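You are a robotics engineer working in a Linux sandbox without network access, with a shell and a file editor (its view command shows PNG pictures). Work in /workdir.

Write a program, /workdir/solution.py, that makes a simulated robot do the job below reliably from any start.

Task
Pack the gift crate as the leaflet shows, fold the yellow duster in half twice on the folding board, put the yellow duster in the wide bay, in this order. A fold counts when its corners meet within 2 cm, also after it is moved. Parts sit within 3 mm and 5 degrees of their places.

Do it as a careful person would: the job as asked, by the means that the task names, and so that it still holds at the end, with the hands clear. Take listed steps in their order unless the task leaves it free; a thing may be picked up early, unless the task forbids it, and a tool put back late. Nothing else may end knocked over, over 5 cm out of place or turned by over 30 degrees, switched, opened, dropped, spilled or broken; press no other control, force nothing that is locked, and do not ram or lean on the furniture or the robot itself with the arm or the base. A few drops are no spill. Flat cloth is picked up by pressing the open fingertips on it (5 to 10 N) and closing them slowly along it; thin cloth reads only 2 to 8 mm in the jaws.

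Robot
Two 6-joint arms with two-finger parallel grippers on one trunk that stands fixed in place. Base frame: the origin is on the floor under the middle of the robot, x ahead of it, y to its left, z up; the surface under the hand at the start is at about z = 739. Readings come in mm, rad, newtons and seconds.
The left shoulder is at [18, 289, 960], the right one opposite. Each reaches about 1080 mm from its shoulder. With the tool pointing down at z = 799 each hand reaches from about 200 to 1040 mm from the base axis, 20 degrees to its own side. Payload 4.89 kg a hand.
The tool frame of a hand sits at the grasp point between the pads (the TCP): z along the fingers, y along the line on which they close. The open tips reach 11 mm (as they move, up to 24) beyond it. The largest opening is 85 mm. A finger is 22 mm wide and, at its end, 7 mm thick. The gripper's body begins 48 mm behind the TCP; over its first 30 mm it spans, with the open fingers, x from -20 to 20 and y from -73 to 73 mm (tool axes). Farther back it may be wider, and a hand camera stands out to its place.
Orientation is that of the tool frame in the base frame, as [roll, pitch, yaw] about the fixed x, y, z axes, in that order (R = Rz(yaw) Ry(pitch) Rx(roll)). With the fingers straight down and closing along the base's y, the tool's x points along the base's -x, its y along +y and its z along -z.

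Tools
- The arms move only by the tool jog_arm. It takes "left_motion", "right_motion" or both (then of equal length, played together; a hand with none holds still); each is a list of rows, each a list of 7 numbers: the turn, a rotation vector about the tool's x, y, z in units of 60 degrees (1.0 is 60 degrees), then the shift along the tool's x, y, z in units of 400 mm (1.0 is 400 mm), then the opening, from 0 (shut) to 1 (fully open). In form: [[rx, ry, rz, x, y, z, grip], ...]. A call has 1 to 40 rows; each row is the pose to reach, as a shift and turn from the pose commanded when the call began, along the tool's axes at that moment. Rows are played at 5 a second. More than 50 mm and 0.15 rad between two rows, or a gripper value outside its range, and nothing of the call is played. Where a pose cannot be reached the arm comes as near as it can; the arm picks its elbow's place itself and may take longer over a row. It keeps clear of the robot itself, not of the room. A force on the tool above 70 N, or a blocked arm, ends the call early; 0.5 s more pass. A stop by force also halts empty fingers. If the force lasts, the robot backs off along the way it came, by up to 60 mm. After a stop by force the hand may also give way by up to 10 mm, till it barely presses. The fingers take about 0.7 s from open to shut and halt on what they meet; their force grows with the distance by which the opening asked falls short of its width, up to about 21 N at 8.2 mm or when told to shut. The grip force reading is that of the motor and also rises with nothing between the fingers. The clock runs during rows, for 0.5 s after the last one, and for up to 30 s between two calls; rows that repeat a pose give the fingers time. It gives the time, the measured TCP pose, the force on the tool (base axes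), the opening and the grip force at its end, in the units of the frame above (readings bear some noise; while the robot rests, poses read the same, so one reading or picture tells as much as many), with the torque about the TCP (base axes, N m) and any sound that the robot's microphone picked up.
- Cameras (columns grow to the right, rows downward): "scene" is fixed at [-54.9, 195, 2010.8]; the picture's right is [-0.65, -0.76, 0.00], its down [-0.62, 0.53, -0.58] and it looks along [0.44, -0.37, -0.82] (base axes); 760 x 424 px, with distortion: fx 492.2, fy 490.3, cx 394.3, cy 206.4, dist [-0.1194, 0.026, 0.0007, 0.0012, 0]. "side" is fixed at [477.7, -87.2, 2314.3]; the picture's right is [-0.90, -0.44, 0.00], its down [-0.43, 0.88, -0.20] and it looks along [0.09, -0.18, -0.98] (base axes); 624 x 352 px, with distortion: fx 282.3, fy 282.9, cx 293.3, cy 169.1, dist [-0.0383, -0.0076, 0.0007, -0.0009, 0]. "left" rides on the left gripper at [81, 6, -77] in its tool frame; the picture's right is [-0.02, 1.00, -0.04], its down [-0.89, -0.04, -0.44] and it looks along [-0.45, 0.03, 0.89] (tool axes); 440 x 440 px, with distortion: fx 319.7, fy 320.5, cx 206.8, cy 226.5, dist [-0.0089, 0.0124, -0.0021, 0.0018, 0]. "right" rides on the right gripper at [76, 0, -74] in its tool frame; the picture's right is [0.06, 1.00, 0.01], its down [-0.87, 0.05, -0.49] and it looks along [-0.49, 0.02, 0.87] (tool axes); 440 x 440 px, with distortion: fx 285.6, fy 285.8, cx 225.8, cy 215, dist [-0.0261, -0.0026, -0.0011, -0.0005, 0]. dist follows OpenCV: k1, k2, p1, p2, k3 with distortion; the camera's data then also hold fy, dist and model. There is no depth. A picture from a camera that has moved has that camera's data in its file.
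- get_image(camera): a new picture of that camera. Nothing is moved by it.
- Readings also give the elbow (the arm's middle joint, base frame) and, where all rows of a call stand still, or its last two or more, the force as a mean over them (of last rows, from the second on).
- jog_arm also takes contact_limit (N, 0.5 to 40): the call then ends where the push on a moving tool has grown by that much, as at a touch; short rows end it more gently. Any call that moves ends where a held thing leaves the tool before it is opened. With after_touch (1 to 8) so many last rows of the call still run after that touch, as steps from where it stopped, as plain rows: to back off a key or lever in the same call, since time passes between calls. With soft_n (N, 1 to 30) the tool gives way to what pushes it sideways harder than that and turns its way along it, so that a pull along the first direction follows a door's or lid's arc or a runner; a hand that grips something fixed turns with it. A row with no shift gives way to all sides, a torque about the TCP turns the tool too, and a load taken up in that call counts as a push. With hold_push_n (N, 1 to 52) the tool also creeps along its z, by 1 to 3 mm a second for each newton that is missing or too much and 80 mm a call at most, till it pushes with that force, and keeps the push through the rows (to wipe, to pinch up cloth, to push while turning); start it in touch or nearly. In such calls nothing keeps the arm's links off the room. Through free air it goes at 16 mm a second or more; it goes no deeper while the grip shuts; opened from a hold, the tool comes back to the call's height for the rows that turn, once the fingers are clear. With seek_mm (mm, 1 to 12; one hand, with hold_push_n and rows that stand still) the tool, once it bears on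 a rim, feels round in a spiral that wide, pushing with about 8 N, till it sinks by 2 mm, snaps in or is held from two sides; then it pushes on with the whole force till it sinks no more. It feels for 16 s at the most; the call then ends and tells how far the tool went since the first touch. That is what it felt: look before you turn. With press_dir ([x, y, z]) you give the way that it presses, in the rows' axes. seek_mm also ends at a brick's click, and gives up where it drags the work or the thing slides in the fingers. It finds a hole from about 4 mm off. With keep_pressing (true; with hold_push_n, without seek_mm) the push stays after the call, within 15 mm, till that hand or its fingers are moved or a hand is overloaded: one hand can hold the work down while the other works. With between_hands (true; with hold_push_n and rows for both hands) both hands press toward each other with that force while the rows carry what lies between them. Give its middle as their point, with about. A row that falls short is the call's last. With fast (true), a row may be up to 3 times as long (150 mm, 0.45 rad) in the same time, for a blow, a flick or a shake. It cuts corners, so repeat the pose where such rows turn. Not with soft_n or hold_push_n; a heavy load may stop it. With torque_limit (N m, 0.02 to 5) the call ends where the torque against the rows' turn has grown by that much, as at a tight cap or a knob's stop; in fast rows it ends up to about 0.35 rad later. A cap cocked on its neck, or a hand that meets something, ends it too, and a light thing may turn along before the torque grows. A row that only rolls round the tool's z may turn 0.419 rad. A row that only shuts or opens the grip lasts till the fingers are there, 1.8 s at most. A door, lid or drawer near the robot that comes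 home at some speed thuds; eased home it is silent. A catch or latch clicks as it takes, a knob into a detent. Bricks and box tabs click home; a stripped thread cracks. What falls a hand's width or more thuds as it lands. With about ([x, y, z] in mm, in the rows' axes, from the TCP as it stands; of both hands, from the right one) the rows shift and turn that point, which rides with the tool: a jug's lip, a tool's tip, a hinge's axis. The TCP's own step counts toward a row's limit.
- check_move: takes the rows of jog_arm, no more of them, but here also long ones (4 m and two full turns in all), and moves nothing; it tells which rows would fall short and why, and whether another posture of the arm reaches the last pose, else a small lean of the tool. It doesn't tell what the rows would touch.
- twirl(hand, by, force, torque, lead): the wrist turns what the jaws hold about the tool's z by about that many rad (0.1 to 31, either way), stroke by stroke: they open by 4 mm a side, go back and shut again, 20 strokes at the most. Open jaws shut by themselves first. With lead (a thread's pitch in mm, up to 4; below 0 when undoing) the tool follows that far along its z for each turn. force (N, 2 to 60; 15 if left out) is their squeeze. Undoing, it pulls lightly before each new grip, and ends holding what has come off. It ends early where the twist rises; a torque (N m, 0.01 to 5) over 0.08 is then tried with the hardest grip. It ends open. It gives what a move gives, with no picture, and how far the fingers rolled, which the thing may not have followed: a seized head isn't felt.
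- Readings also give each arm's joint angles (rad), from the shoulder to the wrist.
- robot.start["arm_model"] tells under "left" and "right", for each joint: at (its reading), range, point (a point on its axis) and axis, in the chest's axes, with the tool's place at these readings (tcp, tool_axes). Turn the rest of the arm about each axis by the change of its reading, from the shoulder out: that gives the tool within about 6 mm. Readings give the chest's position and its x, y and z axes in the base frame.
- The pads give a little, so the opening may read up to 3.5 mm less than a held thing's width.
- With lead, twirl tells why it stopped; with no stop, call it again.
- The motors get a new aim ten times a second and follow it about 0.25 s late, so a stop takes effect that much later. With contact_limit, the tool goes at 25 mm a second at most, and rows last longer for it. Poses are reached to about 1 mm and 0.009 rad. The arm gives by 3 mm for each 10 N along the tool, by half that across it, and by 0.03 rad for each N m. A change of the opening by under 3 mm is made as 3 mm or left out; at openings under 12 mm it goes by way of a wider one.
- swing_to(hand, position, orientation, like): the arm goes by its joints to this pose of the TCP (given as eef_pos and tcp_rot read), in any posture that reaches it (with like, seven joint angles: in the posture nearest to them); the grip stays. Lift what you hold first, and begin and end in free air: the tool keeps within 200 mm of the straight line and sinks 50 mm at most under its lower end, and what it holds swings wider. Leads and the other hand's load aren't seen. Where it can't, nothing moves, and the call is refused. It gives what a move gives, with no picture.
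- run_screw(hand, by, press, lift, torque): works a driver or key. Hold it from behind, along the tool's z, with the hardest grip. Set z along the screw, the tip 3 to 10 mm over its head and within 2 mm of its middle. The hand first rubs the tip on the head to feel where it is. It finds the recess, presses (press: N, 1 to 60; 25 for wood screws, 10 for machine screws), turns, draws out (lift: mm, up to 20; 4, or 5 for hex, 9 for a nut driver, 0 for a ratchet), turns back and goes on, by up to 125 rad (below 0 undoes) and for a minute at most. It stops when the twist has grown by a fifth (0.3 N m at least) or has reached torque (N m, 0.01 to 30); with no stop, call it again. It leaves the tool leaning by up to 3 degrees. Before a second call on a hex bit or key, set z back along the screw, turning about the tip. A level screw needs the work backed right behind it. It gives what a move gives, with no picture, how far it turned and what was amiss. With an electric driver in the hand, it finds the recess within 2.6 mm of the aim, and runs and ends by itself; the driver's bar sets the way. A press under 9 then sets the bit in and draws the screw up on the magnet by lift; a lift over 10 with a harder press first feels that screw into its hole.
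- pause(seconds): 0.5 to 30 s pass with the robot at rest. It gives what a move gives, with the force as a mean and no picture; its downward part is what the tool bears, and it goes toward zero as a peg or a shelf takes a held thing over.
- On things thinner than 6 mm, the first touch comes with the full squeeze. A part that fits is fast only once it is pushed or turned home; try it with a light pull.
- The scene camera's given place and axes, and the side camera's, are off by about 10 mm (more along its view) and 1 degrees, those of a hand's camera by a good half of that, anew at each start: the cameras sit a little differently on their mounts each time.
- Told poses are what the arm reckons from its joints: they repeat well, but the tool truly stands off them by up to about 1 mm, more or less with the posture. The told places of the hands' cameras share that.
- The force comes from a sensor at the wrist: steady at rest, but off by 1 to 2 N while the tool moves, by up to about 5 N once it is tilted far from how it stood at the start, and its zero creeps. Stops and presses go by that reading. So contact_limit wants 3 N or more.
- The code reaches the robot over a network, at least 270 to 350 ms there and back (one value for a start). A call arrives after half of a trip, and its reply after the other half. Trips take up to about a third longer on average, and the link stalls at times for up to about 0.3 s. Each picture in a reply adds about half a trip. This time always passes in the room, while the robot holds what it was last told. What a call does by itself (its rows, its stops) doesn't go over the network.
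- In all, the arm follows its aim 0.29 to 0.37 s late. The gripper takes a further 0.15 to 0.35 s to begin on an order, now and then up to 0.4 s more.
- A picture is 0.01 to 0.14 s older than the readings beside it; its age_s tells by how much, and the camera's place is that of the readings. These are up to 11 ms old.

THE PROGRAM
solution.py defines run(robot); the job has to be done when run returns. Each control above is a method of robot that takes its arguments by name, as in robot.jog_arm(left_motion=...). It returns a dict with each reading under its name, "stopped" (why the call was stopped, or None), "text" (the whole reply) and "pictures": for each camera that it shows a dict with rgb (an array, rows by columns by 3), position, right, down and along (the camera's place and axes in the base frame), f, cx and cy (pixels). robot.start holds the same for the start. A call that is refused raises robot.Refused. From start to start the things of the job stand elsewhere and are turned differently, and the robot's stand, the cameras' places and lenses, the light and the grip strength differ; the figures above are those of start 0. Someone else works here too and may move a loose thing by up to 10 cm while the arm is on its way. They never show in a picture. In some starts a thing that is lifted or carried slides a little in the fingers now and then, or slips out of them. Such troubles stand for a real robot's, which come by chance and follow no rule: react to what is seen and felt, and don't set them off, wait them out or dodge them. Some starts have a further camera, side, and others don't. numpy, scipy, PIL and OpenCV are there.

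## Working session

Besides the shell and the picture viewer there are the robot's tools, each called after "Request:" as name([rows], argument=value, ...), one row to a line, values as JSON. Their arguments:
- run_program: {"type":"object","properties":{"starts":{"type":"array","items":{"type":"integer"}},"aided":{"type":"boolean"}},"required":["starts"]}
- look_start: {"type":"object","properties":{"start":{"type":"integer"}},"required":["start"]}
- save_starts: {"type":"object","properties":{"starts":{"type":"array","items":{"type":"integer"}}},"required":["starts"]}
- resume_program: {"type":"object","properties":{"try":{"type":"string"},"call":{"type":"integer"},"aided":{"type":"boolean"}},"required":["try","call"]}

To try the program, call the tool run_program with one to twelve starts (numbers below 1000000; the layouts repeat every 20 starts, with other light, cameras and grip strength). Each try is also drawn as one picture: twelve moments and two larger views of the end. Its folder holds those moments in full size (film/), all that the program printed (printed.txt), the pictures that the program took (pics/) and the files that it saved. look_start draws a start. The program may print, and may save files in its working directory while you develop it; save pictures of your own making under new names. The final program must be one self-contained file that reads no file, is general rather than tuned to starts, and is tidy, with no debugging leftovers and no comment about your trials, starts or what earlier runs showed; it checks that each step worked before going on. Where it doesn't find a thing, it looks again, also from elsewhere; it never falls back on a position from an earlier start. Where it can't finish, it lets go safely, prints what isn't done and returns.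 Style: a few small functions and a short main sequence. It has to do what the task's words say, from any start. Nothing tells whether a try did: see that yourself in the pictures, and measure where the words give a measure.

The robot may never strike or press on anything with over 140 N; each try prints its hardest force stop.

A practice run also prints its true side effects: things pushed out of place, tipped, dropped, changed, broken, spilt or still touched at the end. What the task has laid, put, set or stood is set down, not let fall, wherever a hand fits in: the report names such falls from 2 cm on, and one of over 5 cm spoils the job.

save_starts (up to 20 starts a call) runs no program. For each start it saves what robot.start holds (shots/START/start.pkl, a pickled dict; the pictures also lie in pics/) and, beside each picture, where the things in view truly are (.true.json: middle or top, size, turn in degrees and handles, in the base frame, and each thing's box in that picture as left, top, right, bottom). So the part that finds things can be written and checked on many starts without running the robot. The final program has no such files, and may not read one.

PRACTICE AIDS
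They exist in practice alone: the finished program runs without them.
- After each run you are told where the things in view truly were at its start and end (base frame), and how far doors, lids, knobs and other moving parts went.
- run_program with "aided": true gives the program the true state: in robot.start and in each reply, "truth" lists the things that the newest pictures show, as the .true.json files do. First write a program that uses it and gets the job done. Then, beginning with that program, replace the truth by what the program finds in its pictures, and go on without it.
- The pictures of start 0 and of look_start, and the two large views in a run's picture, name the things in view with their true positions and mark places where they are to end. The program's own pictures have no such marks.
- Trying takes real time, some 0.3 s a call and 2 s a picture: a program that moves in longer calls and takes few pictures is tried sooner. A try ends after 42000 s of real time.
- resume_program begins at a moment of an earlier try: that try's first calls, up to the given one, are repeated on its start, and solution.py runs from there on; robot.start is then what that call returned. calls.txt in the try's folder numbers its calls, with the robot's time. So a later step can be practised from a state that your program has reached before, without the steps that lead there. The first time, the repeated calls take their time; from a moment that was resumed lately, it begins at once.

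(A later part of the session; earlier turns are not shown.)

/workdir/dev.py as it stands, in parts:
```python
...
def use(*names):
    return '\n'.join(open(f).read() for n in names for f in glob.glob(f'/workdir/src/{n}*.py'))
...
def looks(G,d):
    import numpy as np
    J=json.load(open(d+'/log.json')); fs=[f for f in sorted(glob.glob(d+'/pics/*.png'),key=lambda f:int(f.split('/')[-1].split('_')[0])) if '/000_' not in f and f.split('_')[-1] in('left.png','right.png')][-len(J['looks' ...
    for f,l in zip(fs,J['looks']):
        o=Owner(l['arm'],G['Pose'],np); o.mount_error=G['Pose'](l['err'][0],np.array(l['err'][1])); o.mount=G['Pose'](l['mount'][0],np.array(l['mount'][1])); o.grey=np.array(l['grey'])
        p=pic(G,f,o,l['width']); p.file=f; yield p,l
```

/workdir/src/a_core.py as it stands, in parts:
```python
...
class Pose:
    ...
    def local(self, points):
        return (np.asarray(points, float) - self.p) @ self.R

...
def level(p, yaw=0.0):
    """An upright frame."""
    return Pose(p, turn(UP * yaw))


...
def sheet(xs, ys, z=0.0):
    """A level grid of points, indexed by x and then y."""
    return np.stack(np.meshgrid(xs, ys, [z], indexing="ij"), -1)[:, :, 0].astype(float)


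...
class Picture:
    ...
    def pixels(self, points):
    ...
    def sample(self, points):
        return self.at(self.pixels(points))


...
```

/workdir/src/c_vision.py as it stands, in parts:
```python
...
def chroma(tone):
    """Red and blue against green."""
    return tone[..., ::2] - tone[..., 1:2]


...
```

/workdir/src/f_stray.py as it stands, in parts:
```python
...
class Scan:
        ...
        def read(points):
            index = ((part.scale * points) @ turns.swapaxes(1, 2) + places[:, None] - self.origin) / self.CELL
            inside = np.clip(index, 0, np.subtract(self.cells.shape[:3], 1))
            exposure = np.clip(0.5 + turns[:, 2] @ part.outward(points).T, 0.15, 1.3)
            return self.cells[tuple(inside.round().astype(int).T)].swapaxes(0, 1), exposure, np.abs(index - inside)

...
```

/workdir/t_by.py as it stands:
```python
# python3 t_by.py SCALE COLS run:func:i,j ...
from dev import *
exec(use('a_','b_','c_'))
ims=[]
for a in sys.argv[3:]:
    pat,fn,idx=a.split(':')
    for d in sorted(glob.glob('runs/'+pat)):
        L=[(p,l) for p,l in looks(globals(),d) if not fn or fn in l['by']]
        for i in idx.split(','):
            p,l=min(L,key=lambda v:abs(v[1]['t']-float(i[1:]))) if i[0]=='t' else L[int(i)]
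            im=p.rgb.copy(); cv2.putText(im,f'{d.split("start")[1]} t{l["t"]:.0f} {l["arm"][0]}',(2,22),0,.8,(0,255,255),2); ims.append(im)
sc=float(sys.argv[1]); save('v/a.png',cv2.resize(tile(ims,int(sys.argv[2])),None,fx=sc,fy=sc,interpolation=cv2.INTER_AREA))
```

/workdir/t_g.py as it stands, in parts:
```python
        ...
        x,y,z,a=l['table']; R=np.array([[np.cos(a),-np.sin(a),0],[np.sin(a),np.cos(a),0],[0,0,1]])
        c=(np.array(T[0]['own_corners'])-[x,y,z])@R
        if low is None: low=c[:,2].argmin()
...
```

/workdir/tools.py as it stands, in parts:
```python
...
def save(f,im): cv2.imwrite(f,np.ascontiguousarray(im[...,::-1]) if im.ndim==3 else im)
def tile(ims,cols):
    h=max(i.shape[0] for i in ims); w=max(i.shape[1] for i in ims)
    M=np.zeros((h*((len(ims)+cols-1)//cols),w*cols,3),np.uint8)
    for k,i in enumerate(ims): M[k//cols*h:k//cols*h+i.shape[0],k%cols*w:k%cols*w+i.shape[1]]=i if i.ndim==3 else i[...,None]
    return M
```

View /workdir/v/a.png

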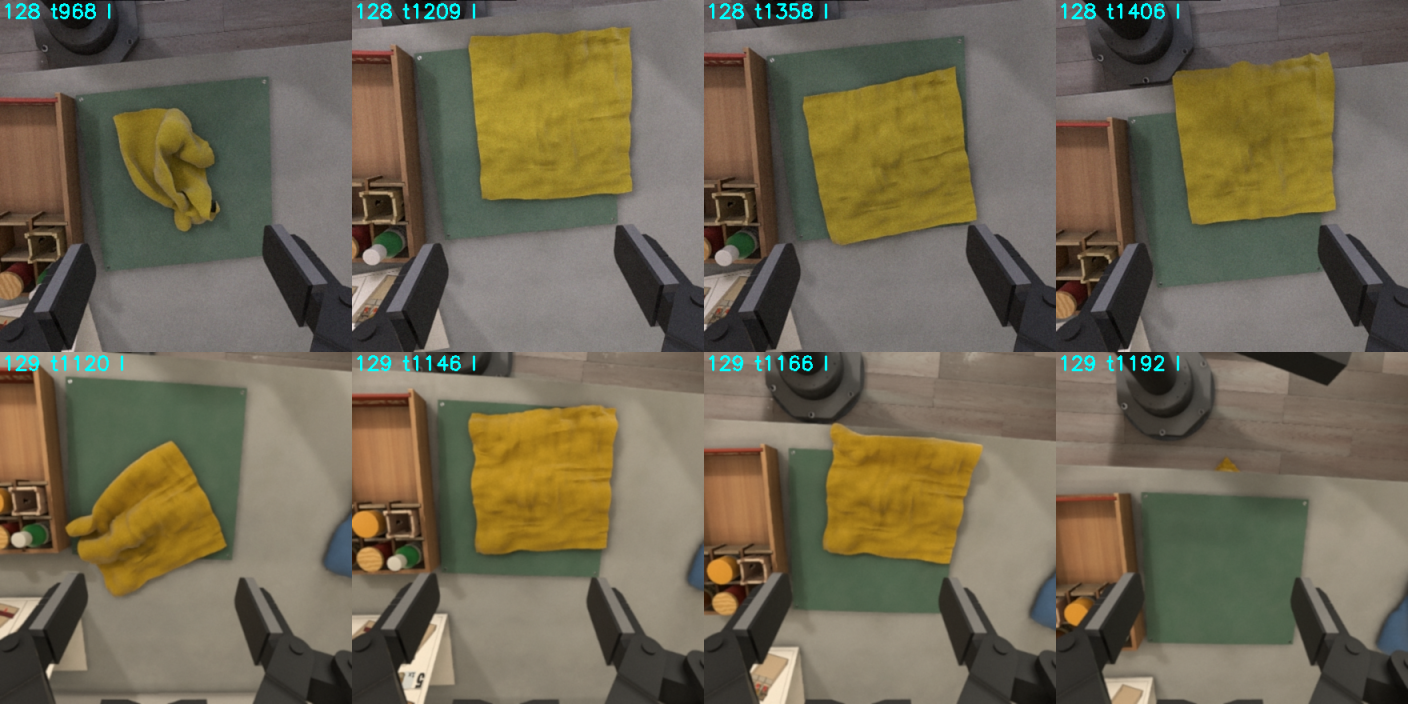

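```bash
cd /workdir && for s in 123 124 138 125; do echo == $s; sed -n '/FOLD2/,$p' runs/076_start$s/notes.txt | grep -E "FOLD2|took| c |END" | cut -c1-150; done
```

```text
== 123
978 FOLD2 [9, 9, 9, 7, 4, 5] [[41, -13, 3], [33, -18, 5], [43, -16, 6], [34, -13, 6]]
1020 took 12.8 [9, 10, 9, 7, 5, 6] [[-98, -2, 3], [-104, -8, 5], [-95, -5, 6], [-105, -2, 6]]
1022 c 12.8 [9, 10, 4, 13, 5, 7] [[-110, 3, 3], [-117, -3, 4], [-113, -2, 5], [-123, 1, 6]]
1024 c 12.8 [10, 10, 5, 13, 6, 6] [[-135, -1, 3], [-141, -10, 4], [-136, -7, 5], [-146, -7, 6]]
1026 c 12.8 [9, 9, 5, 11, 5, 6] [[-158, -13, 3], [-160, -22, 4], [-157, -18, 5], [-166, -21, 6]]
1028 c 12.8 [10, 9, 5, 12, 6, 6] [[-168, -23, 5], [-167, -33, 7], [-166, -28, 7], [-173, -33, 10]]
1029 c 12.5 [9, 8, 4, 10, 7, 5] [[-191, -58, -2], [-183, -62, 2], [-185, -58, 2], [-188, -66, 3]]
1031 c 2.5 [10, 11, 3, 15, 10, 8] [[-193, -90, -1], [-184, -90, 5], [-186, -86, 6], [-184, -98, 8]]
1033 c 2.5 [8, 11, 3, 12, 8, 8] [[-179, -116, 4], [-171, -113, 5], [-173, -111, 6], [-167, -120, 8]]
1036 c 2.5 [10, 14, 3, 14, 10, 11] [[-149, -151, 7], [-140, -144, 8], [-143, -142, 8], [-136, -154, 14]]
1037 c 2.5 [14, 16, 3, 15, 15, 13] [[-147, -151, 12], [-136, -141, 13], [-138, -138, 12], [-135, -150, 23]]
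1039 c 2.5 [18, 23, 5, 20, 23, 21] [[-150, -161, 31], [-138, -147, 29], [-134, -144, 27], [-132, -163, 41]]
1041 c 2.5 [16, 30, 10, 26, 25, 27] [[-157, -191, 40], [-146, -181, 48], [-137, -176, 46], [-135, -206, 44]]
1043 c 2.5 [14, 26, 10, 22, 24, 23] [[-131, -208, 32], [-130, -198, 21], [-124, -194, 13], [-128, -220, 14]]
1044 c 2.5 [14, 27, 10, 23, 23, 26] [[-133, -216, 30], [-131, -206, 19], [-124, -204, 12], [-130, -231, 13]]
1055 END [14, 23, 10, 20, 23, 22] [[-133, -216, 30], [-131, -206, 19], [-124, -204, 12], [-130, -227, 13]]
== 124
1243 FOLD2 [16, 9, 9, 14, 9, 5] [[37, 65, 6], [29, 80, 6], [37, 74, 8], [28, 76, 9]]
1281 took 1.5 [16, 9, 8, 15, 10, 5] [[-97, -22, 6], [-102, -6, 6], [-97, -12, 8], [-106, -9, 8]]
1283 c 1.5 [16, 10, 8, 15, 10, 5] [[-97, -22, 6], [-103, -6, 6], [-97, -12, 8], [-107, -10, 8]]
1285 c 1.5 [16, 10, 8, 15, 10, 4] [[-109, -22, 6], [-118, -8, 6], [-111, -12, 8], [-121, -12, 8]]
1287 c 1.5 [15, 10, 8, 15, 9, 4] [[-124, -22, 6], [-137, -13, 6], [-129, -14, 8], [-139, -17, 8]]
1288 c 1.5 [16, 13, 8, 19, 10, 8] [[-130, -24, 6], [-145, -17, 6], [-137, -17, 8], [-149, -23, 8]]
1290 c 1.5 [17, 18, 9, 23, 9, 12] [[-132, -26, 6], [-147, -19, 6], [-138, -19, 8], [-154, -27, 13]]
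1292 c 1.5 [16, 17, 9, 21, 9, 11] [[-148, -36, 6], [-164, -35, 5], [-156, -32, 8], [-167, -46, 10]]
1294 c 1.5 [16, 17, 9, 22, 9, 11] [[-157, -48, 6], [-173, -54, 5], [-166, -47, 8], [-172, -64, 10]]
1296 c 1.5 [15, 34, 8, 37, 8, 27] [[-143, -98, 6], [-153, -110, 6], [-151, -101, 8], [-144, -135, 10]]
1298 c 1.5 [16, 43, 9, 47, 8, 38] [[-124, -100, 6], [-137, -110, 6], [-132, -103, 8], [-131, -143, 26]]
1299 c 1.5 [14, 42, 8, 46, 5, 38] [[-116, -125, 6], [-127, -134, 6], [-121, -128, 7], [-125, -160, 34]]
1302 c 1.5 [16, 44, 18, 42, 25, 34] [[-103, -165, 17], [-115, -158, 24], [-105, -144, 32], [-126, -179, 50]]
1303 c 1.5 [12, 36, 10, 35, 8, 29] [[-101, -188, 35], [-113, -185, 34], [-107, -188, 41], [-123, -198, 10]]
1305 c 1.5 [13, 41, 9, 42, 7, 36] [[-96, -188, 13], [-109, -188, 14], [-101, -188, 19], [-123, -221, 7]]
1316 END [13, 42, 10, 42, 8, 36] [[-96, -188, 12], [-109, -188, 14], [-100, -188, 19], [-123, -221, 7]]
== 138
1377 FOLD2 [5, 6, 7, 6, 7, 3] [[38, 50, 5], [36, 45, 6], [43, 44, 6], [37, 45, 9]]
1421 took 2.0 [5, 4, 7, 12, 7, 9] [[-107, -8, 5], [-109, -12, 6], [-102, -14, 6], [-100, -17, 9]]
1424 c 2.0 [6, 5, 6, 12, 7, 8] [[-123, -5, 5], [-126, -11, 6], [-120, -12, 5], [-120, -16, 9]]
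1426 c 2.0 [6, 5, 6, 12, 8, 8] [[-147, -8, 5], [-147, -14, 6], [-141, -14, 5], [-139, -18, 8]]
1427 c 2.0 [5, 4, 5, 11, 7, 8] [[-166, -18, 5], [-165, -24, 6], [-160, -22, 6], [-157, -24, 8]]
1429 c 2.0 [6, 5, 6, 13, 8, 10] [[-184, -34, 1], [-181, -39, 3], [-176, -35, 4], [-172, -37, 8]]
1431 c 2.0 [6, 5, 6, 13, 8, 10] [[-194, -55, 0], [-189, -59, 2], [-186, -54, 3], [-182, -54, 7]]
1433 c 2.0 [6, 5, 7, 13, 9, 9] [[-196, -76, 0], [-191, -79, 2], [-189, -72, 3], [-186, -71, 7]]
1435 c 2.0 [6, 6, 6, 14, 9, 10] [[-191, -100, 0], [-185, -99, 2], [-186, -93, 3], [-183, -90, 8]]
1437 c 2.0 [5, 7, 6, 12, 7, 9] [[-170, -159, 5], [-165, -159, 6], [-166, -153, 5], [-163, -152, 12]]
1439 c 2.0 [7, 21, 4, 26, 8, 22] [[-168, -169, 5], [-162, -168, 7], [-163, -164, 9], [-159, -171, 29]]
1440 c 2.0 [13, 33, 7, 45, 20, 35] [[-147, -206, 4], [-147, -194, 11], [-149, -188, 13], [-149, -188, 46]]
1443 c 2.0 [9, 14, 3, 15, 11, 12] [[-145, -230, 6], [-138, -226, 12], [-139, -225, 15], [-134, -238, 13]]
1445 c 2.0 [7, 17, 3, 15, 9, 16] [[-138, -240, 6], [-132, -236, 7], [-131, -234, 10], [-129, -251, 13]]
1446 c 2.0 [7, 18, 4, 18, 9, 18] [[-130, -244, 6], [-124, -242, 7], [-123, -240, 11], [-122, -258, 14]]
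1458 END [7, 18, 2, 15, 8, 16] [[-130, -244, 6], [-123, -241, 7], [-124, -238, 8], [-123, -256, 12]]
== 125
1189 FOLD2 [24, 9, 22, 9, 1, 24] [[36, 154, 6], [37, 130, 11], [37, 153, 6], [31, 154, 14]]
1235 took 2.7 [23, 10, 20, 7, 4, 24] [[-104, -3, 6], [-101, -26, 11], [-100, -6, 6], [-110, -3, 10]]
1238 c 2.7 [24, 9, 20, 5, 5, 23] [[-126, 0, 6], [-121, -25, 9], [-121, -4, 6], [-130, -3, 9]]
1239 c 2.7 [25, 9, 21, 5, 6, 25] [[-147, -6, 6], [-136, -29, 8], [-141, -9, 6], [-150, -8, 9]]
1241 c 2.7 [26, 9, 21, 4, 7, 25] [[-170, -19, 5], [-151, -36, 8], [-163, -19, 5], [-171, -22, 7]]
1243 c 2.7 [26, 8, 21, 5, 6, 24] [[-185, -37, 1], [-162, -47, 8], [-179, -35, 2], [-185, -40, 6]]
1245 c 2.7 [25, 9, 20, 6, 6, 23] [[-193, -57, 1], [-168, -59, 7], [-187, -54, 1], [-192, -60, 6]]
1246 c 2.7 [26, 9, 20, 6, 7, 24] [[-193, -80, 1], [-169, -73, 7], [-188, -75, 1], [-191, -83, 6]]
1248 c 2.7 [26, 9, 20, 5, 7, 24] [[-181, -97, 1], [-160, -82, 7], [-179, -90, 2], [-178, -100, 4]]
1250 c 2.7 [25, 9, 21, 4, 7, 24] [[-167, -127, 5], [-146, -112, 8], [-166, -120, 5], [-165, -128, 8]]
1252 c 2.7 [30, 12, 21, 12, 10, 25] [[-167, -152, 8], [-145, -132, 10], [-163, -143, 6], [-165, -146, 18]]
1253 c 2.7 [27, 14, 19, 12, 11, 29] [[-163, -162, 31], [-139, -149, 27], [-158, -152, 32], [-160, -161, 43]]
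1255 c 2.7 [28, 8, 21, 4, 8, 24] [[-153, -203, 7], [-127, -193, 11], [-148, -196, 7], [-149, -204, 9]]
1257 c 2.7 [28, 9, 21, 6, 8, 26] [[-152, -214, 7], [-124, -207, 11], [-146, -208, 7], [-148, -217, 11]]
1258 c 2.7 [27, 10, 20, 4, 9, 25] [[-150, -230, 7], [-123, -224, 11], [-143, -223, 7], [-148, -231, 11]]
1269 END [28, 10, 21, 4, 10, 26] [[-150, -230, 7], [-123, -223, 11], [-144, -221, 7], [-149, -229, 11]]
```

```bash
cd /workdir
cat dev.py | head -40; cat > t_hue.py <<'E'
from dev import *
exec(use('a_','b_','c_'))
seen=set()
for d in sorted(glob.glob('runs/07[26]_start*')):
    L=[(p,l) for p,l in looks(globals(),d) if 'see_duster' in l['by']]
    p,l=L[0]; T=level(l['table'][:3],l['table'][3]); t=[t for t in l['truth'] if 'duster' in t['name']][0]
    def col(xs,ys,z=5):
        tone,clear=p.sample(T(sheet(xs,ys,z))); return np.median(chroma(tone-p.owner.grey)[clear],0).round(2)
    c=T.local(t['centre'])
    print(d[5:],'duster',col(c[0]+np.arange(-30,30),c[1]+np.arange(-30,30),15),'board',col(np.arange(-150,-130),np.arange(-100,100)),'table',col(np.arange(-100,100),np.arange(180,220)),'floor',col(np.arange(-260,-230),np.arange(-100,200)))
E
timeout 550 python3 t_hue.py
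```

```text
import glob,json,pickle,sys,time
from tools import loadd,save,tile,get,grid
def use(*names):
    return '\n'.join(open(f).read() for n in names for f in glob.glob(f'/workdir/src/{n}*.py'))
class Owner:
    load=[]
    def __init__(s,name,Pose,np): s.name=name; s.mount_error=Pose(np.zeros(3))
def surveys():
    return {int(d.split('start')[1].split('/')[0]):d.rsplit('/',1)[0] for d in sorted(glob.glob('/workdir/runs/*/survey.json'))}
def survey(s,G,calibrated=True):
    import numpy as np,os
    d=surveys()[s]; J=json.load(open(d+'/survey.json'))
    class Rb: start=pickle.load(open(f'/workdir/shots/{s}/start.pkl','rb'))
    arms={n:G['Arm'](Rb,n) for n in('left','right')}
    fs=[f for f in sorted(glob.glob(d+'/pics/*.png')) if '/000_' not in f]; pics=[]
    for f,tag in zip(fs,J['log']):
        n=f.split('_')[-1][:-4]; p=pic(G,f,arms[n]); p.tag=tag; p.arm=n; p.file=f; pics.append(p)
    c=f'/workdir/cal/{s}.pkl'
    if calibrated and os.path.exists(c):
        for n,(p,R) in pickle.load(open(c,'rb')).items(): arms[n].mount_error=G['Pose'](p,R)
    T=J['truth']; b=get(T,'folding')[0]
    return arms,pics,T,G['level'](np.add(b['top'],[0,0,-5]),np.radians(b['yaw']+90))
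def pic(G,f,arm,width=85):
    d=loadd(f); arm.width=width; arm.pose=G['Picture'](d).told@arm.mount.inverse()
    return G['Picture'](d,arm)
def draw(p,segs,sc=2,col=(0,255,255),im=None):
    import cv2,numpy as np
    if im is None:
        im=cv2.resize(p.rgb,None,fx=sc,fy=sc,interpolation=cv2.INTER_CUBIC)
        cv2.drawContours(im,cv2.findContours(cv2.resize(p.clear,None,fx=sc,fy=sc).astype('u1'),1,1)[0],-1,(255,0,255),1)
    if len(segs):
        for a,b in ((p.pixels(np.array(segs))+.5)*sc-.5): cv2.line(im,tuple((a*16).astype(int)),tuple((b*16).astype(int)),col,1,cv2.LINE_AA,4)
    return im
def clothim(G,p,table,c=None,marks=(),half=200,txt=''):
    import cv2,numpy as np
    t,ok=p.sample(table(G['sheet'](np.arange(half,-half,-1),np.arange(half,-half,-1),8))); im=np.exp(t)-12; im=np.uint8(np.clip(im*235/np.percentile(im[...,0],98),0,255))
    f=lambda q:(int(half-q[1]),int(half-q[0]))
    if c is not None:
        cv2.polylines(im,[np.array([f(q) for q in c.outline])],True,(0,255,255))
        for q in c.corners: cv2.circle(im,f(q),6,(0,0,255),2)
072_start34 duster [ 0.24 -0.62] board [-0.27 -0.09] table [-0.06  0.07] floor [-0.01  0.09]
072_start35 duster [ 0.14 -0.83] board [-0.29 -0.07] table [-0.04  0.06] floor [-0.04  0.1 ]
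072_start36 duster [ 0.25 -0.45] board [-0.17 -0.09] table [-0.02  0.04] floor [-0.    0.07]
072_start39 duster [ 0.19 -0.56] board [-0.21 -0.04] table [-0.02  0.06] floor [-0.01  0.1 ]
072_start41 duster [ 0.07 -0.73] board [-0.29 -0.14] table [-0.06  0.03] floor [-0.04  0.01]
072_start44 duster [ 0.12 -0.83] board [-0.21 -0.09] table [-0.01  0.05] floor [-0.    0.07]
072_start45 duster [ 0.16 -1.15] board [-0.27 -0.13] table [-0.01  0.03] floor [-0.01  0.05]
072_start49 duster [ 0.17 -1.  ] board [-0.28 -0.16] table [-0.02  0.03] floor [-0.01  0.07]
072_start50 duster [ 0.12 -0.62] board [-0.21 -0.08] table [-0.03  0.05] floor [-0.01  0.05]
072_start62 duster [ 0.21 -0.69] board [-0.22 -0.12] table [-0.02  0.04] floor [0.02 0.03]
072_start73 duster [ 0.21 -0.63] board [-0.19 -0.06] table [-0.02  0.04] floor [0.01 0.1 ]
072_start83 duster [ 0.27 -0.69] board [-0.24 -0.13] table [-0.01  0.02] floor [ 0.01 -0.  ]
076_start120 duster [ 0.16 -1.3 ] board [-0.2  -0.07] table [-0.01  0.05] floor [0.03 0.03]
076_start122 duster [ 0.14 -0.59] board [-0.2  -0.14] table [-0.02  0.03] floor [-0.    0.05]
076_start123 duster [ 0.14 -1.02] board [-0.22 -0.1 ] table [-0.01  0.01] floor [-0.    0.04]
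076_start124 duster [ 0.15 -1.17] board [-0.25 -0.13] table [-0.05  0.05] floor [-0.03  0.06]
076_start125 duster [ 0.2  -0.55] board [-0.22 -0.02] table [-0.03  0.05] floor [0.02 0.13]
076_start128 duster [ 0.03 -0.74] board [-0.27  0.01] table [-0.09  0.13] floor [-0.07  0.16]
076_start129 duster [ 0.17 -0.88] board [-0.25 -0.06] table [-0.03  0.05] floor [0.02 0.05]
076_start130 duster [ 0.21 -0.54] board [-0.26 -0.08] table [-0.03  0.06] floor [0.01 0.04]
076_start131 duster [ 0.14 -0.78] board [-0.28  0.07] table [-0.06  0.18] floor [-0.04  0.17]
076_start132 duster [ 0.16 -1.11] board [-0.21 -0.16] table [-0.02  0.02] floor [0.01 0.  ]
076_start133 duster [ 0.15 -0.51] board [-0.22 -0.1 ] table [-0.01  0.02] floor [-0.02  0.03]
076_start138 duster [ 0.22 -0.55] board [-0.27 -0.04] table [-0.05  0.1 ] floor [-0.05  0.11]
```

```bash
cd /workdir && cat src/c_vision.py
```

```text
# ---------------------------------------------------------------- edges

def chroma(tone):
    """Red and blue against green."""
    return tone[..., ::2] - tone[..., 1:2]


def pieces(corners, length=12.0, closed=False):
    """A polyline as short segments."""
    corners = np.array(list(corners) + list(corners[:1] if closed else []), float)
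    cuts = [np.linspace(a, b, 1 + max(1, round(np.linalg.norm(b - a) / length))) for a, b in zip(corners, corners[1:])]
    return np.concatenate([np.stack([cut[:-1], cut[1:]], 1) for cut in cuts])


def rectangle(half_x, half_y, z):
    return np.array([[half_x, half_y, z], [-half_x, half_y, z], [-half_x, -half_y, z], [half_x, -half_y, z]], float)


def nearest_edges(picture, segments, reach):
    """Per segment: the edge point seen beside it, the image normal, its strength, and whether it is in view."""
    ends = picture.pixels(segments)
    middle, along = ends.mean(1), ends[:, 1] - ends[:, 0]
    normal = unit(along[:, ::-1] * [1, -1])
    across = np.arange(-reach - 1, reach + 1.25, 0.5)
    grid = (middle[:, None, None] + np.linspace(-0.35, 0.35, 5)[:, None, None] * along[:, None, None]
            + across[:, None] * normal[:, None, None])
    tone, clear = picture.at(grid.reshape(len(ends), -1, 2))
    profile = np.exp(tone).reshape(len(ends), 5, -1, 3).mean(1)
    slope = np.linalg.norm((profile[:, 2:] - profile[:, :-2]) / profile.mean(1, keepdims=True), axis=-1)
    before, here, after = slope[:, :-2], slope[:, 1:-1], slope[:, 2:]
    peaks = here * (here >= before) * (here > after)
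    best = np.arange(len(ends)), (np.sqrt(peaks) * np.exp(-0.7 * (across[2:-2] / reach) ** 2)).argmax(1)
    shift = across[2:-2][best[1]] + 0.25 * np.clip((after - before) / (2 * here - before - after + 1e-9), -1, 1)[best]
    return middle + shift[:, None] * normal, normal, peaks[best], clear.all(1)


def fit_edges(pictures, edges, spread, reaches, solids=()):
    """Find the corrections x, about as large as spread, that put edges(x, picture) on the pictures' edges.

    Returns x and, for each of its directions, the share of the visible segments telling of it that found an edge.
    """
    x = np.zeros(len(spread))
    for reach in reaches:
        found = []
        for picture in pictures:
            segments = edges(x, picture)
            point, normal, strength, seen = nearest_edges(picture, segments, reach)
            for solid in solids:
                seen &= ~solid.hides(edges(0 * x, picture).mean(1), picture.pose.p)
            found.append((picture, seen, point[seen], normal[seen], strength[seen]))
        weight = np.clip((np.concatenate([f[-1] for f in found]) - 0.02) / 0.06, 0, 1)

        def misses(x):
            return np.concatenate([((picture.pixels(edges(x, picture)[seen]).mean(1) - point) * normal).sum(1)
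                                   for picture, seen, point, normal, _ in found])

        for _ in range(3):
            miss = misses(x)
            slopes = np.column_stack([(misses(x + step) - miss) * 100 for step in np.diag(spread) / 100])
            trust = weight / (1 + (miss / (0.3 * reach)) ** 2)
            x = x - spread * np.linalg.solve(slopes.T * trust @ slopes + np.eye(len(x)),
                                             slopes.T @ (trust * miss) + x / spread)
    return x, (weight * (np.abs(misses(x)) < 1.3)) @ slopes ** 2 / ((slopes ** 2).sum(0) + 2)


# ---------------------------------------------------------------- the table

BOARD_HALF, BOARD_TOP = 160.0, 5.0


def spot_board(pictures, z):
    """The table's frame under the middle of the green folding board, roughly, and how clearly it shows."""
    best = (0.0, None)
    for yaw in np.arange(-30, 31, 2) * DEG:
        frame = level([550, 250, z + BOARD_TOP], yaw)
        points = frame(sheet(np.arange(-480, 480, 4), np.arange(-680, 680, 4)))
        score = np.zeros((4,) + points.shape[:2])
        for picture in pictures:
            tone, clear = picture.sample(points)
            green = np.where(clear, -chroma(tone)[..., 0], np.nan)
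            for k, (axis, sign) in enumerate(itertools.product((0, 1), (1, -1))):
                step = np.roll(green, 38 * sign, axis) - np.roll(green, 42 * sign, axis)
                step = ndimage.uniform_filter1d(np.clip(np.nan_to_num(step) / 0.15, -1, 1), 80, 1 - axis)
                score[k] = np.maximum(score[k], step)
        cell = np.unravel_index(score.mean(0).argmax(), score.shape[1:])
        if score.mean(0)[cell] > best[0]:
            best = score.mean(0)[cell], level(points[cell] - BOARD_TOP * UP, yaw)
    return best[1], best[0]


def fit_board(pictures, table):
    outline = pieces(rectangle(BOARD_HALF, BOARD_HALF, BOARD_TOP), 16, closed=True)
    outward = np.cross(unit(outline[:, 1] - outline[:, 0]), UP)

    def edges(x, picture):
        facing = outward @ table.local(picture.pose.p) > BOARD_HALF
        return (table @ level(x[:3], x[3]))(outline - BOARD_TOP * UP * facing[:, None, None])

    x, _ = fit_edges(pictures, edges, [10, 10, 10, 0.05], (8, 5, 3, 2))
    return table @ level(x[:3], x[3])


def table_grey(pictures, table):
    """The colour of the bare table beside the board, as these pictures show it."""
    points = table(sheet(np.arange(170, 200, 4), np.arange(-400, 150, 4)))
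    return np.median(np.vstack([tone[clear] for tone, clear in (p.sample(points) for p in pictures)]), axis=0)
```

```bash
cd /workdir && cat csum.py; python3 csum.py 076 | cut -c1-330; sed -n '/FLAT/,/FOLD2/p' runs/076_start125/notes.txt | grep -vE "  load|refused|!!|  see" | cut -c1-150
```

```text
# compact cloth summary: python3 csum.py RUN
import glob,re,sys
for d in sorted(glob.glob(f'runs/{sys.argv[1]}_*'),key=lambda d:int(re.search(r'start(\d+)',d)[1])):
    try: N=open(d+'/notes.txt').read().split('\n')
    except OSError: print(d,'no notes'); continue
    o=[d.split('start')[1]+':']
    for l in N:
        w=l.split()
        if len(w)<2: continue
        g=re.search(r'\[([^\]]*)\]',l); g=g and re.findall(r'-?\d+',g[1]); k=w[1]
        if k=='ROUND': o.append('r')
        elif k=='FLAT': o.append('flat' if w[2]=='True' else 'NOTFLAT')
        elif k=='over': o.append('o'+'/'.join(g))
        elif k=='took': o.append('w'+w[2]+('(%d)'%max(map(int,g)) if max(map(int,g))<150 else ''))
        elif k=='FOLD1': o.append('F1='+'/'.join(map(str,sorted(map(int,g))[:2])))
        elif k=='fold2': o.append(w[2][0].upper()+w[3])
        elif k in('FOLD2','END'): m=max(map(int,g)); o.append(f'{k}={m}'+'*'*(m>19)+(f' t{w[0]}' if k=='END' else ''))
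        elif k=='CRASH': o.append('CRASH '+'>'.join(re.findall(r"\('(\w+)',",l))+l[l.rindex(')] ')+2:][:90])
        elif k=='!!' and 'left the tool' not in l and 'None' not in l or k=='>>': o.append('{'+l[:110]+'}')
        elif k.isupper() and k not in('PLAN','SET'): o.append(' '.join(w[1:4])[:30])
    print(*o)
120: DROP seedling pot FOUND seedling pot {638 >> heard: thud} DROP wax jar FOUND wax jar PINCH 3.6 REFOUND crate (-0.0 PACKED r flat o18/15 w1.7 w1.7 F1=4/12 L30 o20 w2.0 FOLD2=12 w3.2(12) END=10 t1362
122: {527 >> heard: thud} LOST FOUND seedling pot PINCH 13.6 {740 >> heard: thud} DROP name board FOUND name board PACKED r flat o26/15 o26/16 w2.0 PUT BACK r r flat o23/9 w1.7 PUT BACK r flat o11/10 w1.7 w1.7 {1495 !! right stopped in row 11 (right hand): the arm was blocked (forearm on something outside); the commande} {1495 !
123: PACKED r flat o22/8 o24/19 w1.5 w1.5 {811 !! right the arm fell short [-13.53   0.26 -19.39] insist swing} {811 !! left the arm fell short [-12.65  -0.02 -16.56] insist swing} {811 >> left hand OOR: row 3 (row 3: the arm would meet the other arm; short by 4.0 mm and 0.035 rad)} {811 >> right hand OOR: row 3 (row 3: the arm 
124: DROP long divider FOUND long divider PINCH 7.4 DROP twine spool FOUND twine spool BLOCKED (0.7 -2.3 PACKED r flat o17/11 w1.5 w1.5 F1=8/15 R10 o17 w1.9 FOLD2=16 {1281 >> right hand OOR: row 2 (row 2: the arm would meet the robot's body; short by 7.0 mm and 0.0 rad)} w1.5(16) END=42* t1316
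125: {124 >> heard: thud} DROP long divider FOUND long divider {616 >> heard: thud} DROP wax jar FOUND wax jar PACKED r flat o23/7 o23/17 w2.1 w2.1 F1=18/22 L90 o21 w2.1 FOLD2=24* w2.7(24) END=28* t1269
128: DROP short divider FOUND short divider PINCH 17.6 FOUND twine spool {667 >> heard: thud} DROP seedling pot FOUND seedling pot PINCH 13.4 {890 >> heard: thud} DROP wax jar {892 >> heard: thud} FLOOR PACKED r r r r r r r NOTFLAT o-80/-72 o-26/-68 w0.0 PUT BACK CRASH run>fold_duster>first_fold>spread>dangle>foothold Failed('th
129: {130 >> heard: thud} DROP long divider FOUND long divider PINCH 17.4 {550 >> heard: thud} DROP oil bottle FOUND oil bottle PINCH 13.0 DROP seedling pot FOUND seedling pot PINCH 13.7 PACKED r flat o21/7 CRASH run>fold_duster>first_fold>fold>present>offer>slide>see_duster>see_duster>__init__ Failed('the duster is not to be se
130: {310 >> heard: thud} DROP short divider FOUND short divider PINCH 10.8 FOUND seedling pot PACKED r r flat o8/16 o19/17 w1.7 w1.7 F1=2/8 L70 o15 w2.0 FOLD2=19 {1328 >> right hand OOR: row 2 (row 2: the arm would meet the robot's body; short by 5.0 mm and 0.0 rad)} w2.4(19) END=12 t1362
131: {182 >> heard: thud} DROP long divider FOUND long divider PINCH 5.2 FOUND long divider PINCH -0.4 FOUND long divider PINCH -0.4 FOUND long divider PINCH -0.2 DROP short divider FOUND short divider PINCH 12.9 DROP twine spool FOUND twine spool PINCH 13.2 {1119 >> heard: thud, thud, thud} DROP seedling pot FLOOR {1148 >> hear
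132: DROP short divider FOUND short divider PINCH 11.8 FOUND wax jar PACKED r flat o19/9 o23/22 w0.0 PUT BACK r r flat o22/15 w1.5 w1.5 F1=9/12 L80 o19 w2.2 FOLD2=15 w3.7(14) END=12 t1491
133: DROP long divider FOUND long divider PINCH 17.8 DROP feed bottle FOUND feed bottle PINCH 5.0 LOST FOUND feed bottle PINCH 14.4 FOUND seedling pot DROP seedling pot FOUND seedling pot PACKED r flat o24/12 w1.6 w1.6 F1=7/11 L40 o20 w1.9 FOLD2=12 w3.5(12) END=16 t1625
138: DROP long divider FOUND long divider DROP long divider FOUND long divider PINCH 2.1 {781 >> heard: thud} DROP seedling pot FOUND seedling pot PACKED r flat o16/18 w1.6 w2.0 F1=10/14 R-10 o22 w2.0 FOLD2=7 w2.0(12) END=18 t1458
915 FLAT True -205.0 20
934 over [23.  7.] [244, 257, 253, 252, 368, 343] [[27, -121, 6], [-215, -96, -17], [-214, 157, -7], [41, 131, 12]]
954 over [23. 17.] [243, 249, 252, 253, 362, 343] [[27, -118, 6], [-215, -103, -17], [-216, 150, -18], [32, 135, 11]]
964 hold right -77 30 15 40 31
973 took 2.1 [245, 239, 250, 254, 355, 342] [[20, -123, 6], [-224, -104, 1], [-212, 144, -30], [24, 132, 10]]
981 hold left 119 45 0 56 -27
991 took 2.1 [240, 228, 242, 256, 347, 335] [[20, -123, 6], [-219, -101, 21], [-207, 140, 0], [22, 133, 9]]
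996 p 0.2 [2.1, 2.1] [214, 190, 240, 255, 323, 316] [[21, -123, 6], [-187, -102, 50], [-164, 138, 48], [23, 132, 11]]
998 p 0.5 [2.1, 2.1] [170, 140, 241, 253, 294, 289] [[28, -122, 6], [-119, -109, 92], [-95, 131, 92], [21, 131, 12]]
1002 p 0.58 [2.1, 2.1] [163, 130, 242, 254, 291, 284] [[31, -123, 6], [-104, -110, 97], [-87, 132, 85], [21, 131, 12]]
1004 p 0.8 [2.1, 2.1] [104, 74, 243, 254, 267, 260] [[33, -122, 6], [-55, -113, 62], [-44, 130, 51], [20, 131, 12]]
1006 p 1 [2.1, 2.1] [54, 20, 245, 255, 253, 250] [[39, -123, 6], [-12, -117, 25], [2, 128, 18], [20, 131, 9]]
1009 p 1.09 [16.0, 16.0] [27, 29, 246, 256, 251, 254] [[39, -123, 6], [16, -122, 21], [8, 124, 34], [20, 132, 8]]
1012 p 1.05 [16.0, 16.0] [27, 29, 246, 256, 251, 254] [[39, -123, 6], [16, -122, 21], [8, 124, 34], [20, 132, 8]]
1028 pat [21, 29, 248, 256, 251, 255] [[40, -123, 6], [20, -123, 16], [9, 124, 34], [20, 132, 8]]
1035 pat [22, 18, 253, 256, 254, 256] [[40, -123, 6], [19, -124, 16], [22, 130, 26], [21, 132, 8]]
1038 FOLD1 [22, 18, 253, 256, 254, 256] [[40, -123, 6], [19, -124, 16], [22, 130, 26], [21, 132, 8]]
1038 fold2 left 90
1067 turn [22, 17, 251, 254, 251, 253] [[165, 73, 5], [158, 55, 16], [-71, 157, 25], [-74, 157, 8]]
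1084 turn [22, 20, 253, 257, 257, 255] [[126, 91, 6], [119, 72, 16], [-124, 147, 28], [-124, 151, 8]]
1103 turn [24, 20, 254, 257, 256, 256] [[135, 156, 6], [135, 134, 16], [-119, 133, 28], [-122, 136, 8]]
1120 turn [24, 19, 254, 257, 256, 256] [[119, 149, 6], [116, 127, 16], [-136, 153, 28], [-138, 157, 9]]
1139 over [21.] [26, 15, 256, 258, 260, 255] [[34, 153, 6], [30, 130, 16], [-227, 146, 16], [-225, 150, 1]]
1143 hold left 94 45 0 56 -27
1152 took 2.1 [26, 21, 239, 252, 243, 249] [[31, 154, 6], [28, 130, 16], [-211, 145, 32], [-221, 149, 14]]
1157 p 0.2 [2.1] [26, 18, 184, 206, 190, 201] [[31, 154, 6], [28, 130, 16], [-149, 146, 67], [-167, 151, 66]]
1160 p 0.5 [2.1] [26, 14, 147, 165, 156, 157] [[32, 154, 6], [28, 130, 16], [-84, 149, 111], [-98, 151, 109]]
1162 p 0.58 [2.1] [26, 23, 114, 144, 124, 136] [[32, 154, 6], [28, 130, 16], [-56, 144, 93], [-77, 151, 101]]
1165 p 0.8 [2.1] [26, 18, 55, 80, 62, 74] [[32, 154, 6], [29, 130, 16], [-9, 149, 53], [-22, 152, 65]]
1167 p 1 [2.1] [24, 10, 24, 24, 16, 29] [[36, 154, 6], [37, 130, 11], [36, 152, 22], [28, 152, 29]]
1170 p 1.09 [16.0] [24, 10, 23, 10, 1, 23] [[36, 154, 6], [37, 130, 12], [37, 153, 6], [31, 153, 15]]
1172 p 1.05 [16.0] [24, 10, 23, 10, 1, 23] [[36, 154, 6], [37, 130, 12], [37, 153, 6], [31, 153, 15]]
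1185 pat [24, 9, 22, 9, 1, 24] [[36, 154, 6], [37, 130, 11], [37, 153, 6], [31, 154, 14]]
1189 FOLD2 [24, 9, 22, 9, 1, 24] [[36, 154, 6], [37, 130, 11], [37, 153, 6], [31, 154, 14]]
```

```bash
cd /workdir && python3 t_by.py 0.85 4 '076_start125:see_duster:t915,t934,t954,t1018,t1038,t1120,t1189' '076_start124:see_duster:t1243' ; python3 csum.py 076 | grep -E "^12[23]" | sed 's/.*PACKED//; s/{[^}]*}/!/g'
```

```text
 r flat o26/15 o26/16 w2.0 PUT BACK r r flat o23/9 w1.7 PUT BACK r flat o11/10 w1.7 w1.7 ! ! ! ! F1=9/15 L80 o16 ! ! PUT BACK ! ! ! ! ! L80 ! o12 w4.1 FOLD2=15 ! ! PUT BACK ! ! ! ! ! ! ! ! ! w2.7(13) END=15 t1949
 r flat o22/8 o24/19 w1.5 w1.5 ! ! ! ! F1=2/10 R-70 o23 w2.0 FOLD2=9 ! w12.8(10) END=23* t1055
```

View /workdir/v/a.png

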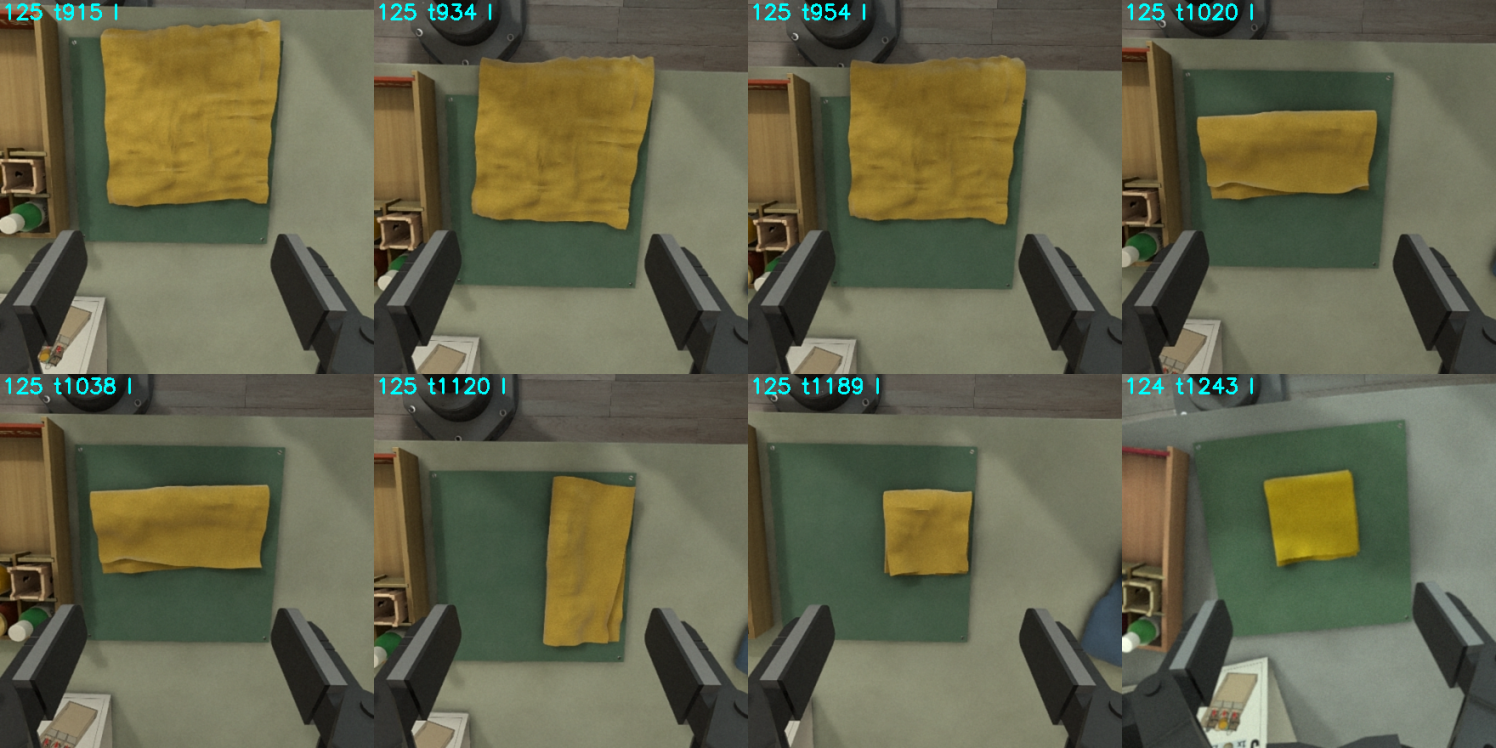

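```bash
cd /workdir && cat > t_dr.py <<'E'
import glob,re,sys,numpy as np
np.set_printoptions(precision=2,suppress=True,linewidth=200)
rows={1:[],2:[]}
for r in sys.argv[1:]:
  for d in sorted(glob.glob(f'runs/{r}_*')):
    try: N=[l for l in open(d+'/notes.txt').read().split('\n') if '[[' in l]
    except OSError: continue
    C=lambda l:np.array(eval(l[l.index('[['):]))
    for i,l in enumerate(N):
        if l.split()[1] not in('FOLD1','FOLD2'): continue
        f=int(l.split()[1][-1]); j=max([k for k in range(i) if ' over ' in N[k]],default=None)
        if j is None: continue
        c0=C(N[j]); P={x.split()[2]:C(x) for x in N[j:i] if x.split()[1]=='p'}; e=C(l)
        if '1.05' not in P: continue
        far=np.argsort(-c0[:,0])[:2]; near=np.argsort(c0[:,0])[:2]
        pairs=[([far[np.argsort(c0[far,1])[k]]],[near[np.argsort(c0[near,1])[k]]]) for k in (0,1)] if f==1 else [(far,near)]
        for k,(a,b) in enumerate(pairs):
            dr=[(P[s][a,0]-c0[a,0]).mean() for s in('0.2','0.5','0.8','1','1.05')]
            rows[f].append((d[5:].replace('start',''),k,*dr,*(e[b]-e[a]).mean(0),(e[b,0]-c0[a,0]).mean()))
for f in rows:
    R=np.array([r[2:] for r in rows[f]]); print('fold',f,len(R),'cols: drift .2 .5 .8 1 end | err xyz | top-far0'); print(' mean',R.mean(0)); print(' sd  ',R.std(0))
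    for k in (0,1):
        m=np.array([r[1]==k for r in rows[f]])
        if m.any(): print('  side',k,R[m].mean(0)[5:],R[m].std(0)[5:])
    for c in (1,2):
        A=np.c_[R[:,c],np.ones(len(R))]; w=np.linalg.lstsq(A,R[:,4],rcond=None)[0]; print('  pred from',c,w,'res',(R[:,4]-A@w).std().round(1))
    for r in rows[f]:
        if np.linalg.norm(r[7:10])>12: print('   ',r[0],r[1],np.array(r[2:]))
E
python3 t_dr.py 072 076
```

```text
fold 1 44 cols: drift .2 .5 .8 1 end | err xyz | top-far0
 mean [-1.5  -0.59  0.14  4.66  4.68  0.09  3.75  3.73  5.57]
 sd   [3.54 3.89 4.76 8.37 8.51 6.98 5.21 3.91 9.65]
  side 0 [-0.36  5.    4.32  9.68] [8.5  5.07 3.12 8.84]
  side 1 [0.55 2.5  3.14 1.45] [4.97 5.04 4.49 8.61]
  pred from 1 [1.46 5.55] res 6.3
  pred from 2 [1.44 4.49] res 5.1
    072_39 0 [ 2.  3.  3.  5.  5. -2. 11.  6.  5.]
    072_41 0 [  0.   1.   3.  12.  12. -15.   1.   3.  -2.]
    072_45 0 [-5. -1.  3. 25. 24. -7.  7. 10. 17.]
    072_50 0 [-7. -5. -5.  5.  5.  8. 16.  3. 13.]
    076_120 0 [ 0.  4.  7. 15. 15. -3. 10.  7. 14.]
    076_122 1 [-1. -2. -5. -6. -6. 10.  7.  8.  7.]
    076_124 0 [ 0.  0.  0.  0.  0. 15.  5.  0. 15.]
    076_125 0 [ -6.   1.   6.  12.  12. -21.  -1.  10.  -8.]
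    076_125 1 [ -9. -11. -12. -12. -12.   1.  -2.  18. -10.]
    076_132 0 [-1.  0.  0.  1.  1. -5. -7.  9. -3.]
    076_138 1 [-12. -12. -12. -13. -14.  -4.   4.  13. -19.]
fold 2 22 cols: drift .2 .5 .8 1 end | err xyz | top-far0
 mean [-1.8  -1.61 -1.36  4.07  4.05  4.16  2.23  2.5   8.43]
 sd   [2.68 2.66 2.8  5.08 5.1  5.32 3.89 1.49 6.81]
  side 0 [4.16 2.23 2.5  8.43] [5.32 3.89 1.49 6.81]
  pred from 1 [1.32 6.17] res 3.7
  pred from 2 [1.36 5.9 ] res 3.4
    072_39 0 [-1.5 -0.5  0.5  4.   4.  12.   0.5  0.  16. ]
    072_44 0 [-6.  -5.5 -5.5 -0.5 -0.5 -7.   9.   4.  -7.5]
    072_83 0 [-2.  -1.5 -1.5 -1.  -2.  18.   4.5  0.5 16. ]
    076_130 0 [ 0.   0.   0.   1.5  1.5 13.   1.   0.5 14.5]
```

```bash
cd /workdir
python3 - <<'E'
from dev import *
exec(use('a_','b_','c_'))
ims=[]
for s in (120,122,123,124,125,130,131,132,133,138):
    p,l=[x for x in looks(globals(),f'runs/076_start{s}')][-1]
    c=[t for t in l['truth'] if 'duster' in t['name']][0]; u,v=p.pixels(np.array(c['centre'])).astype(int); u,v=np.clip([u,v],105,335)
    im=cv2.resize(p.rgb[v-105:v+105,u-105:u+105],None,fx=1.5,fy=1.5,interpolation=cv2.INTER_CUBIC)
    for k,q in enumerate(p.pixels(np.array(c['own_corners']))): cv2.circle(im,tuple(((q-[u-105,v-105])*1.5).astype(int)),2,[(255,0,0),(0,255,0),(0,0,255),(255,255,255)][k],-1)
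    cv2.putText(im,str(s),(2,18),0,.7,(0,255,255),2); ims.append(im)
save('v/a.png',tile(ims,5))
E
```

```text
(no output)
```

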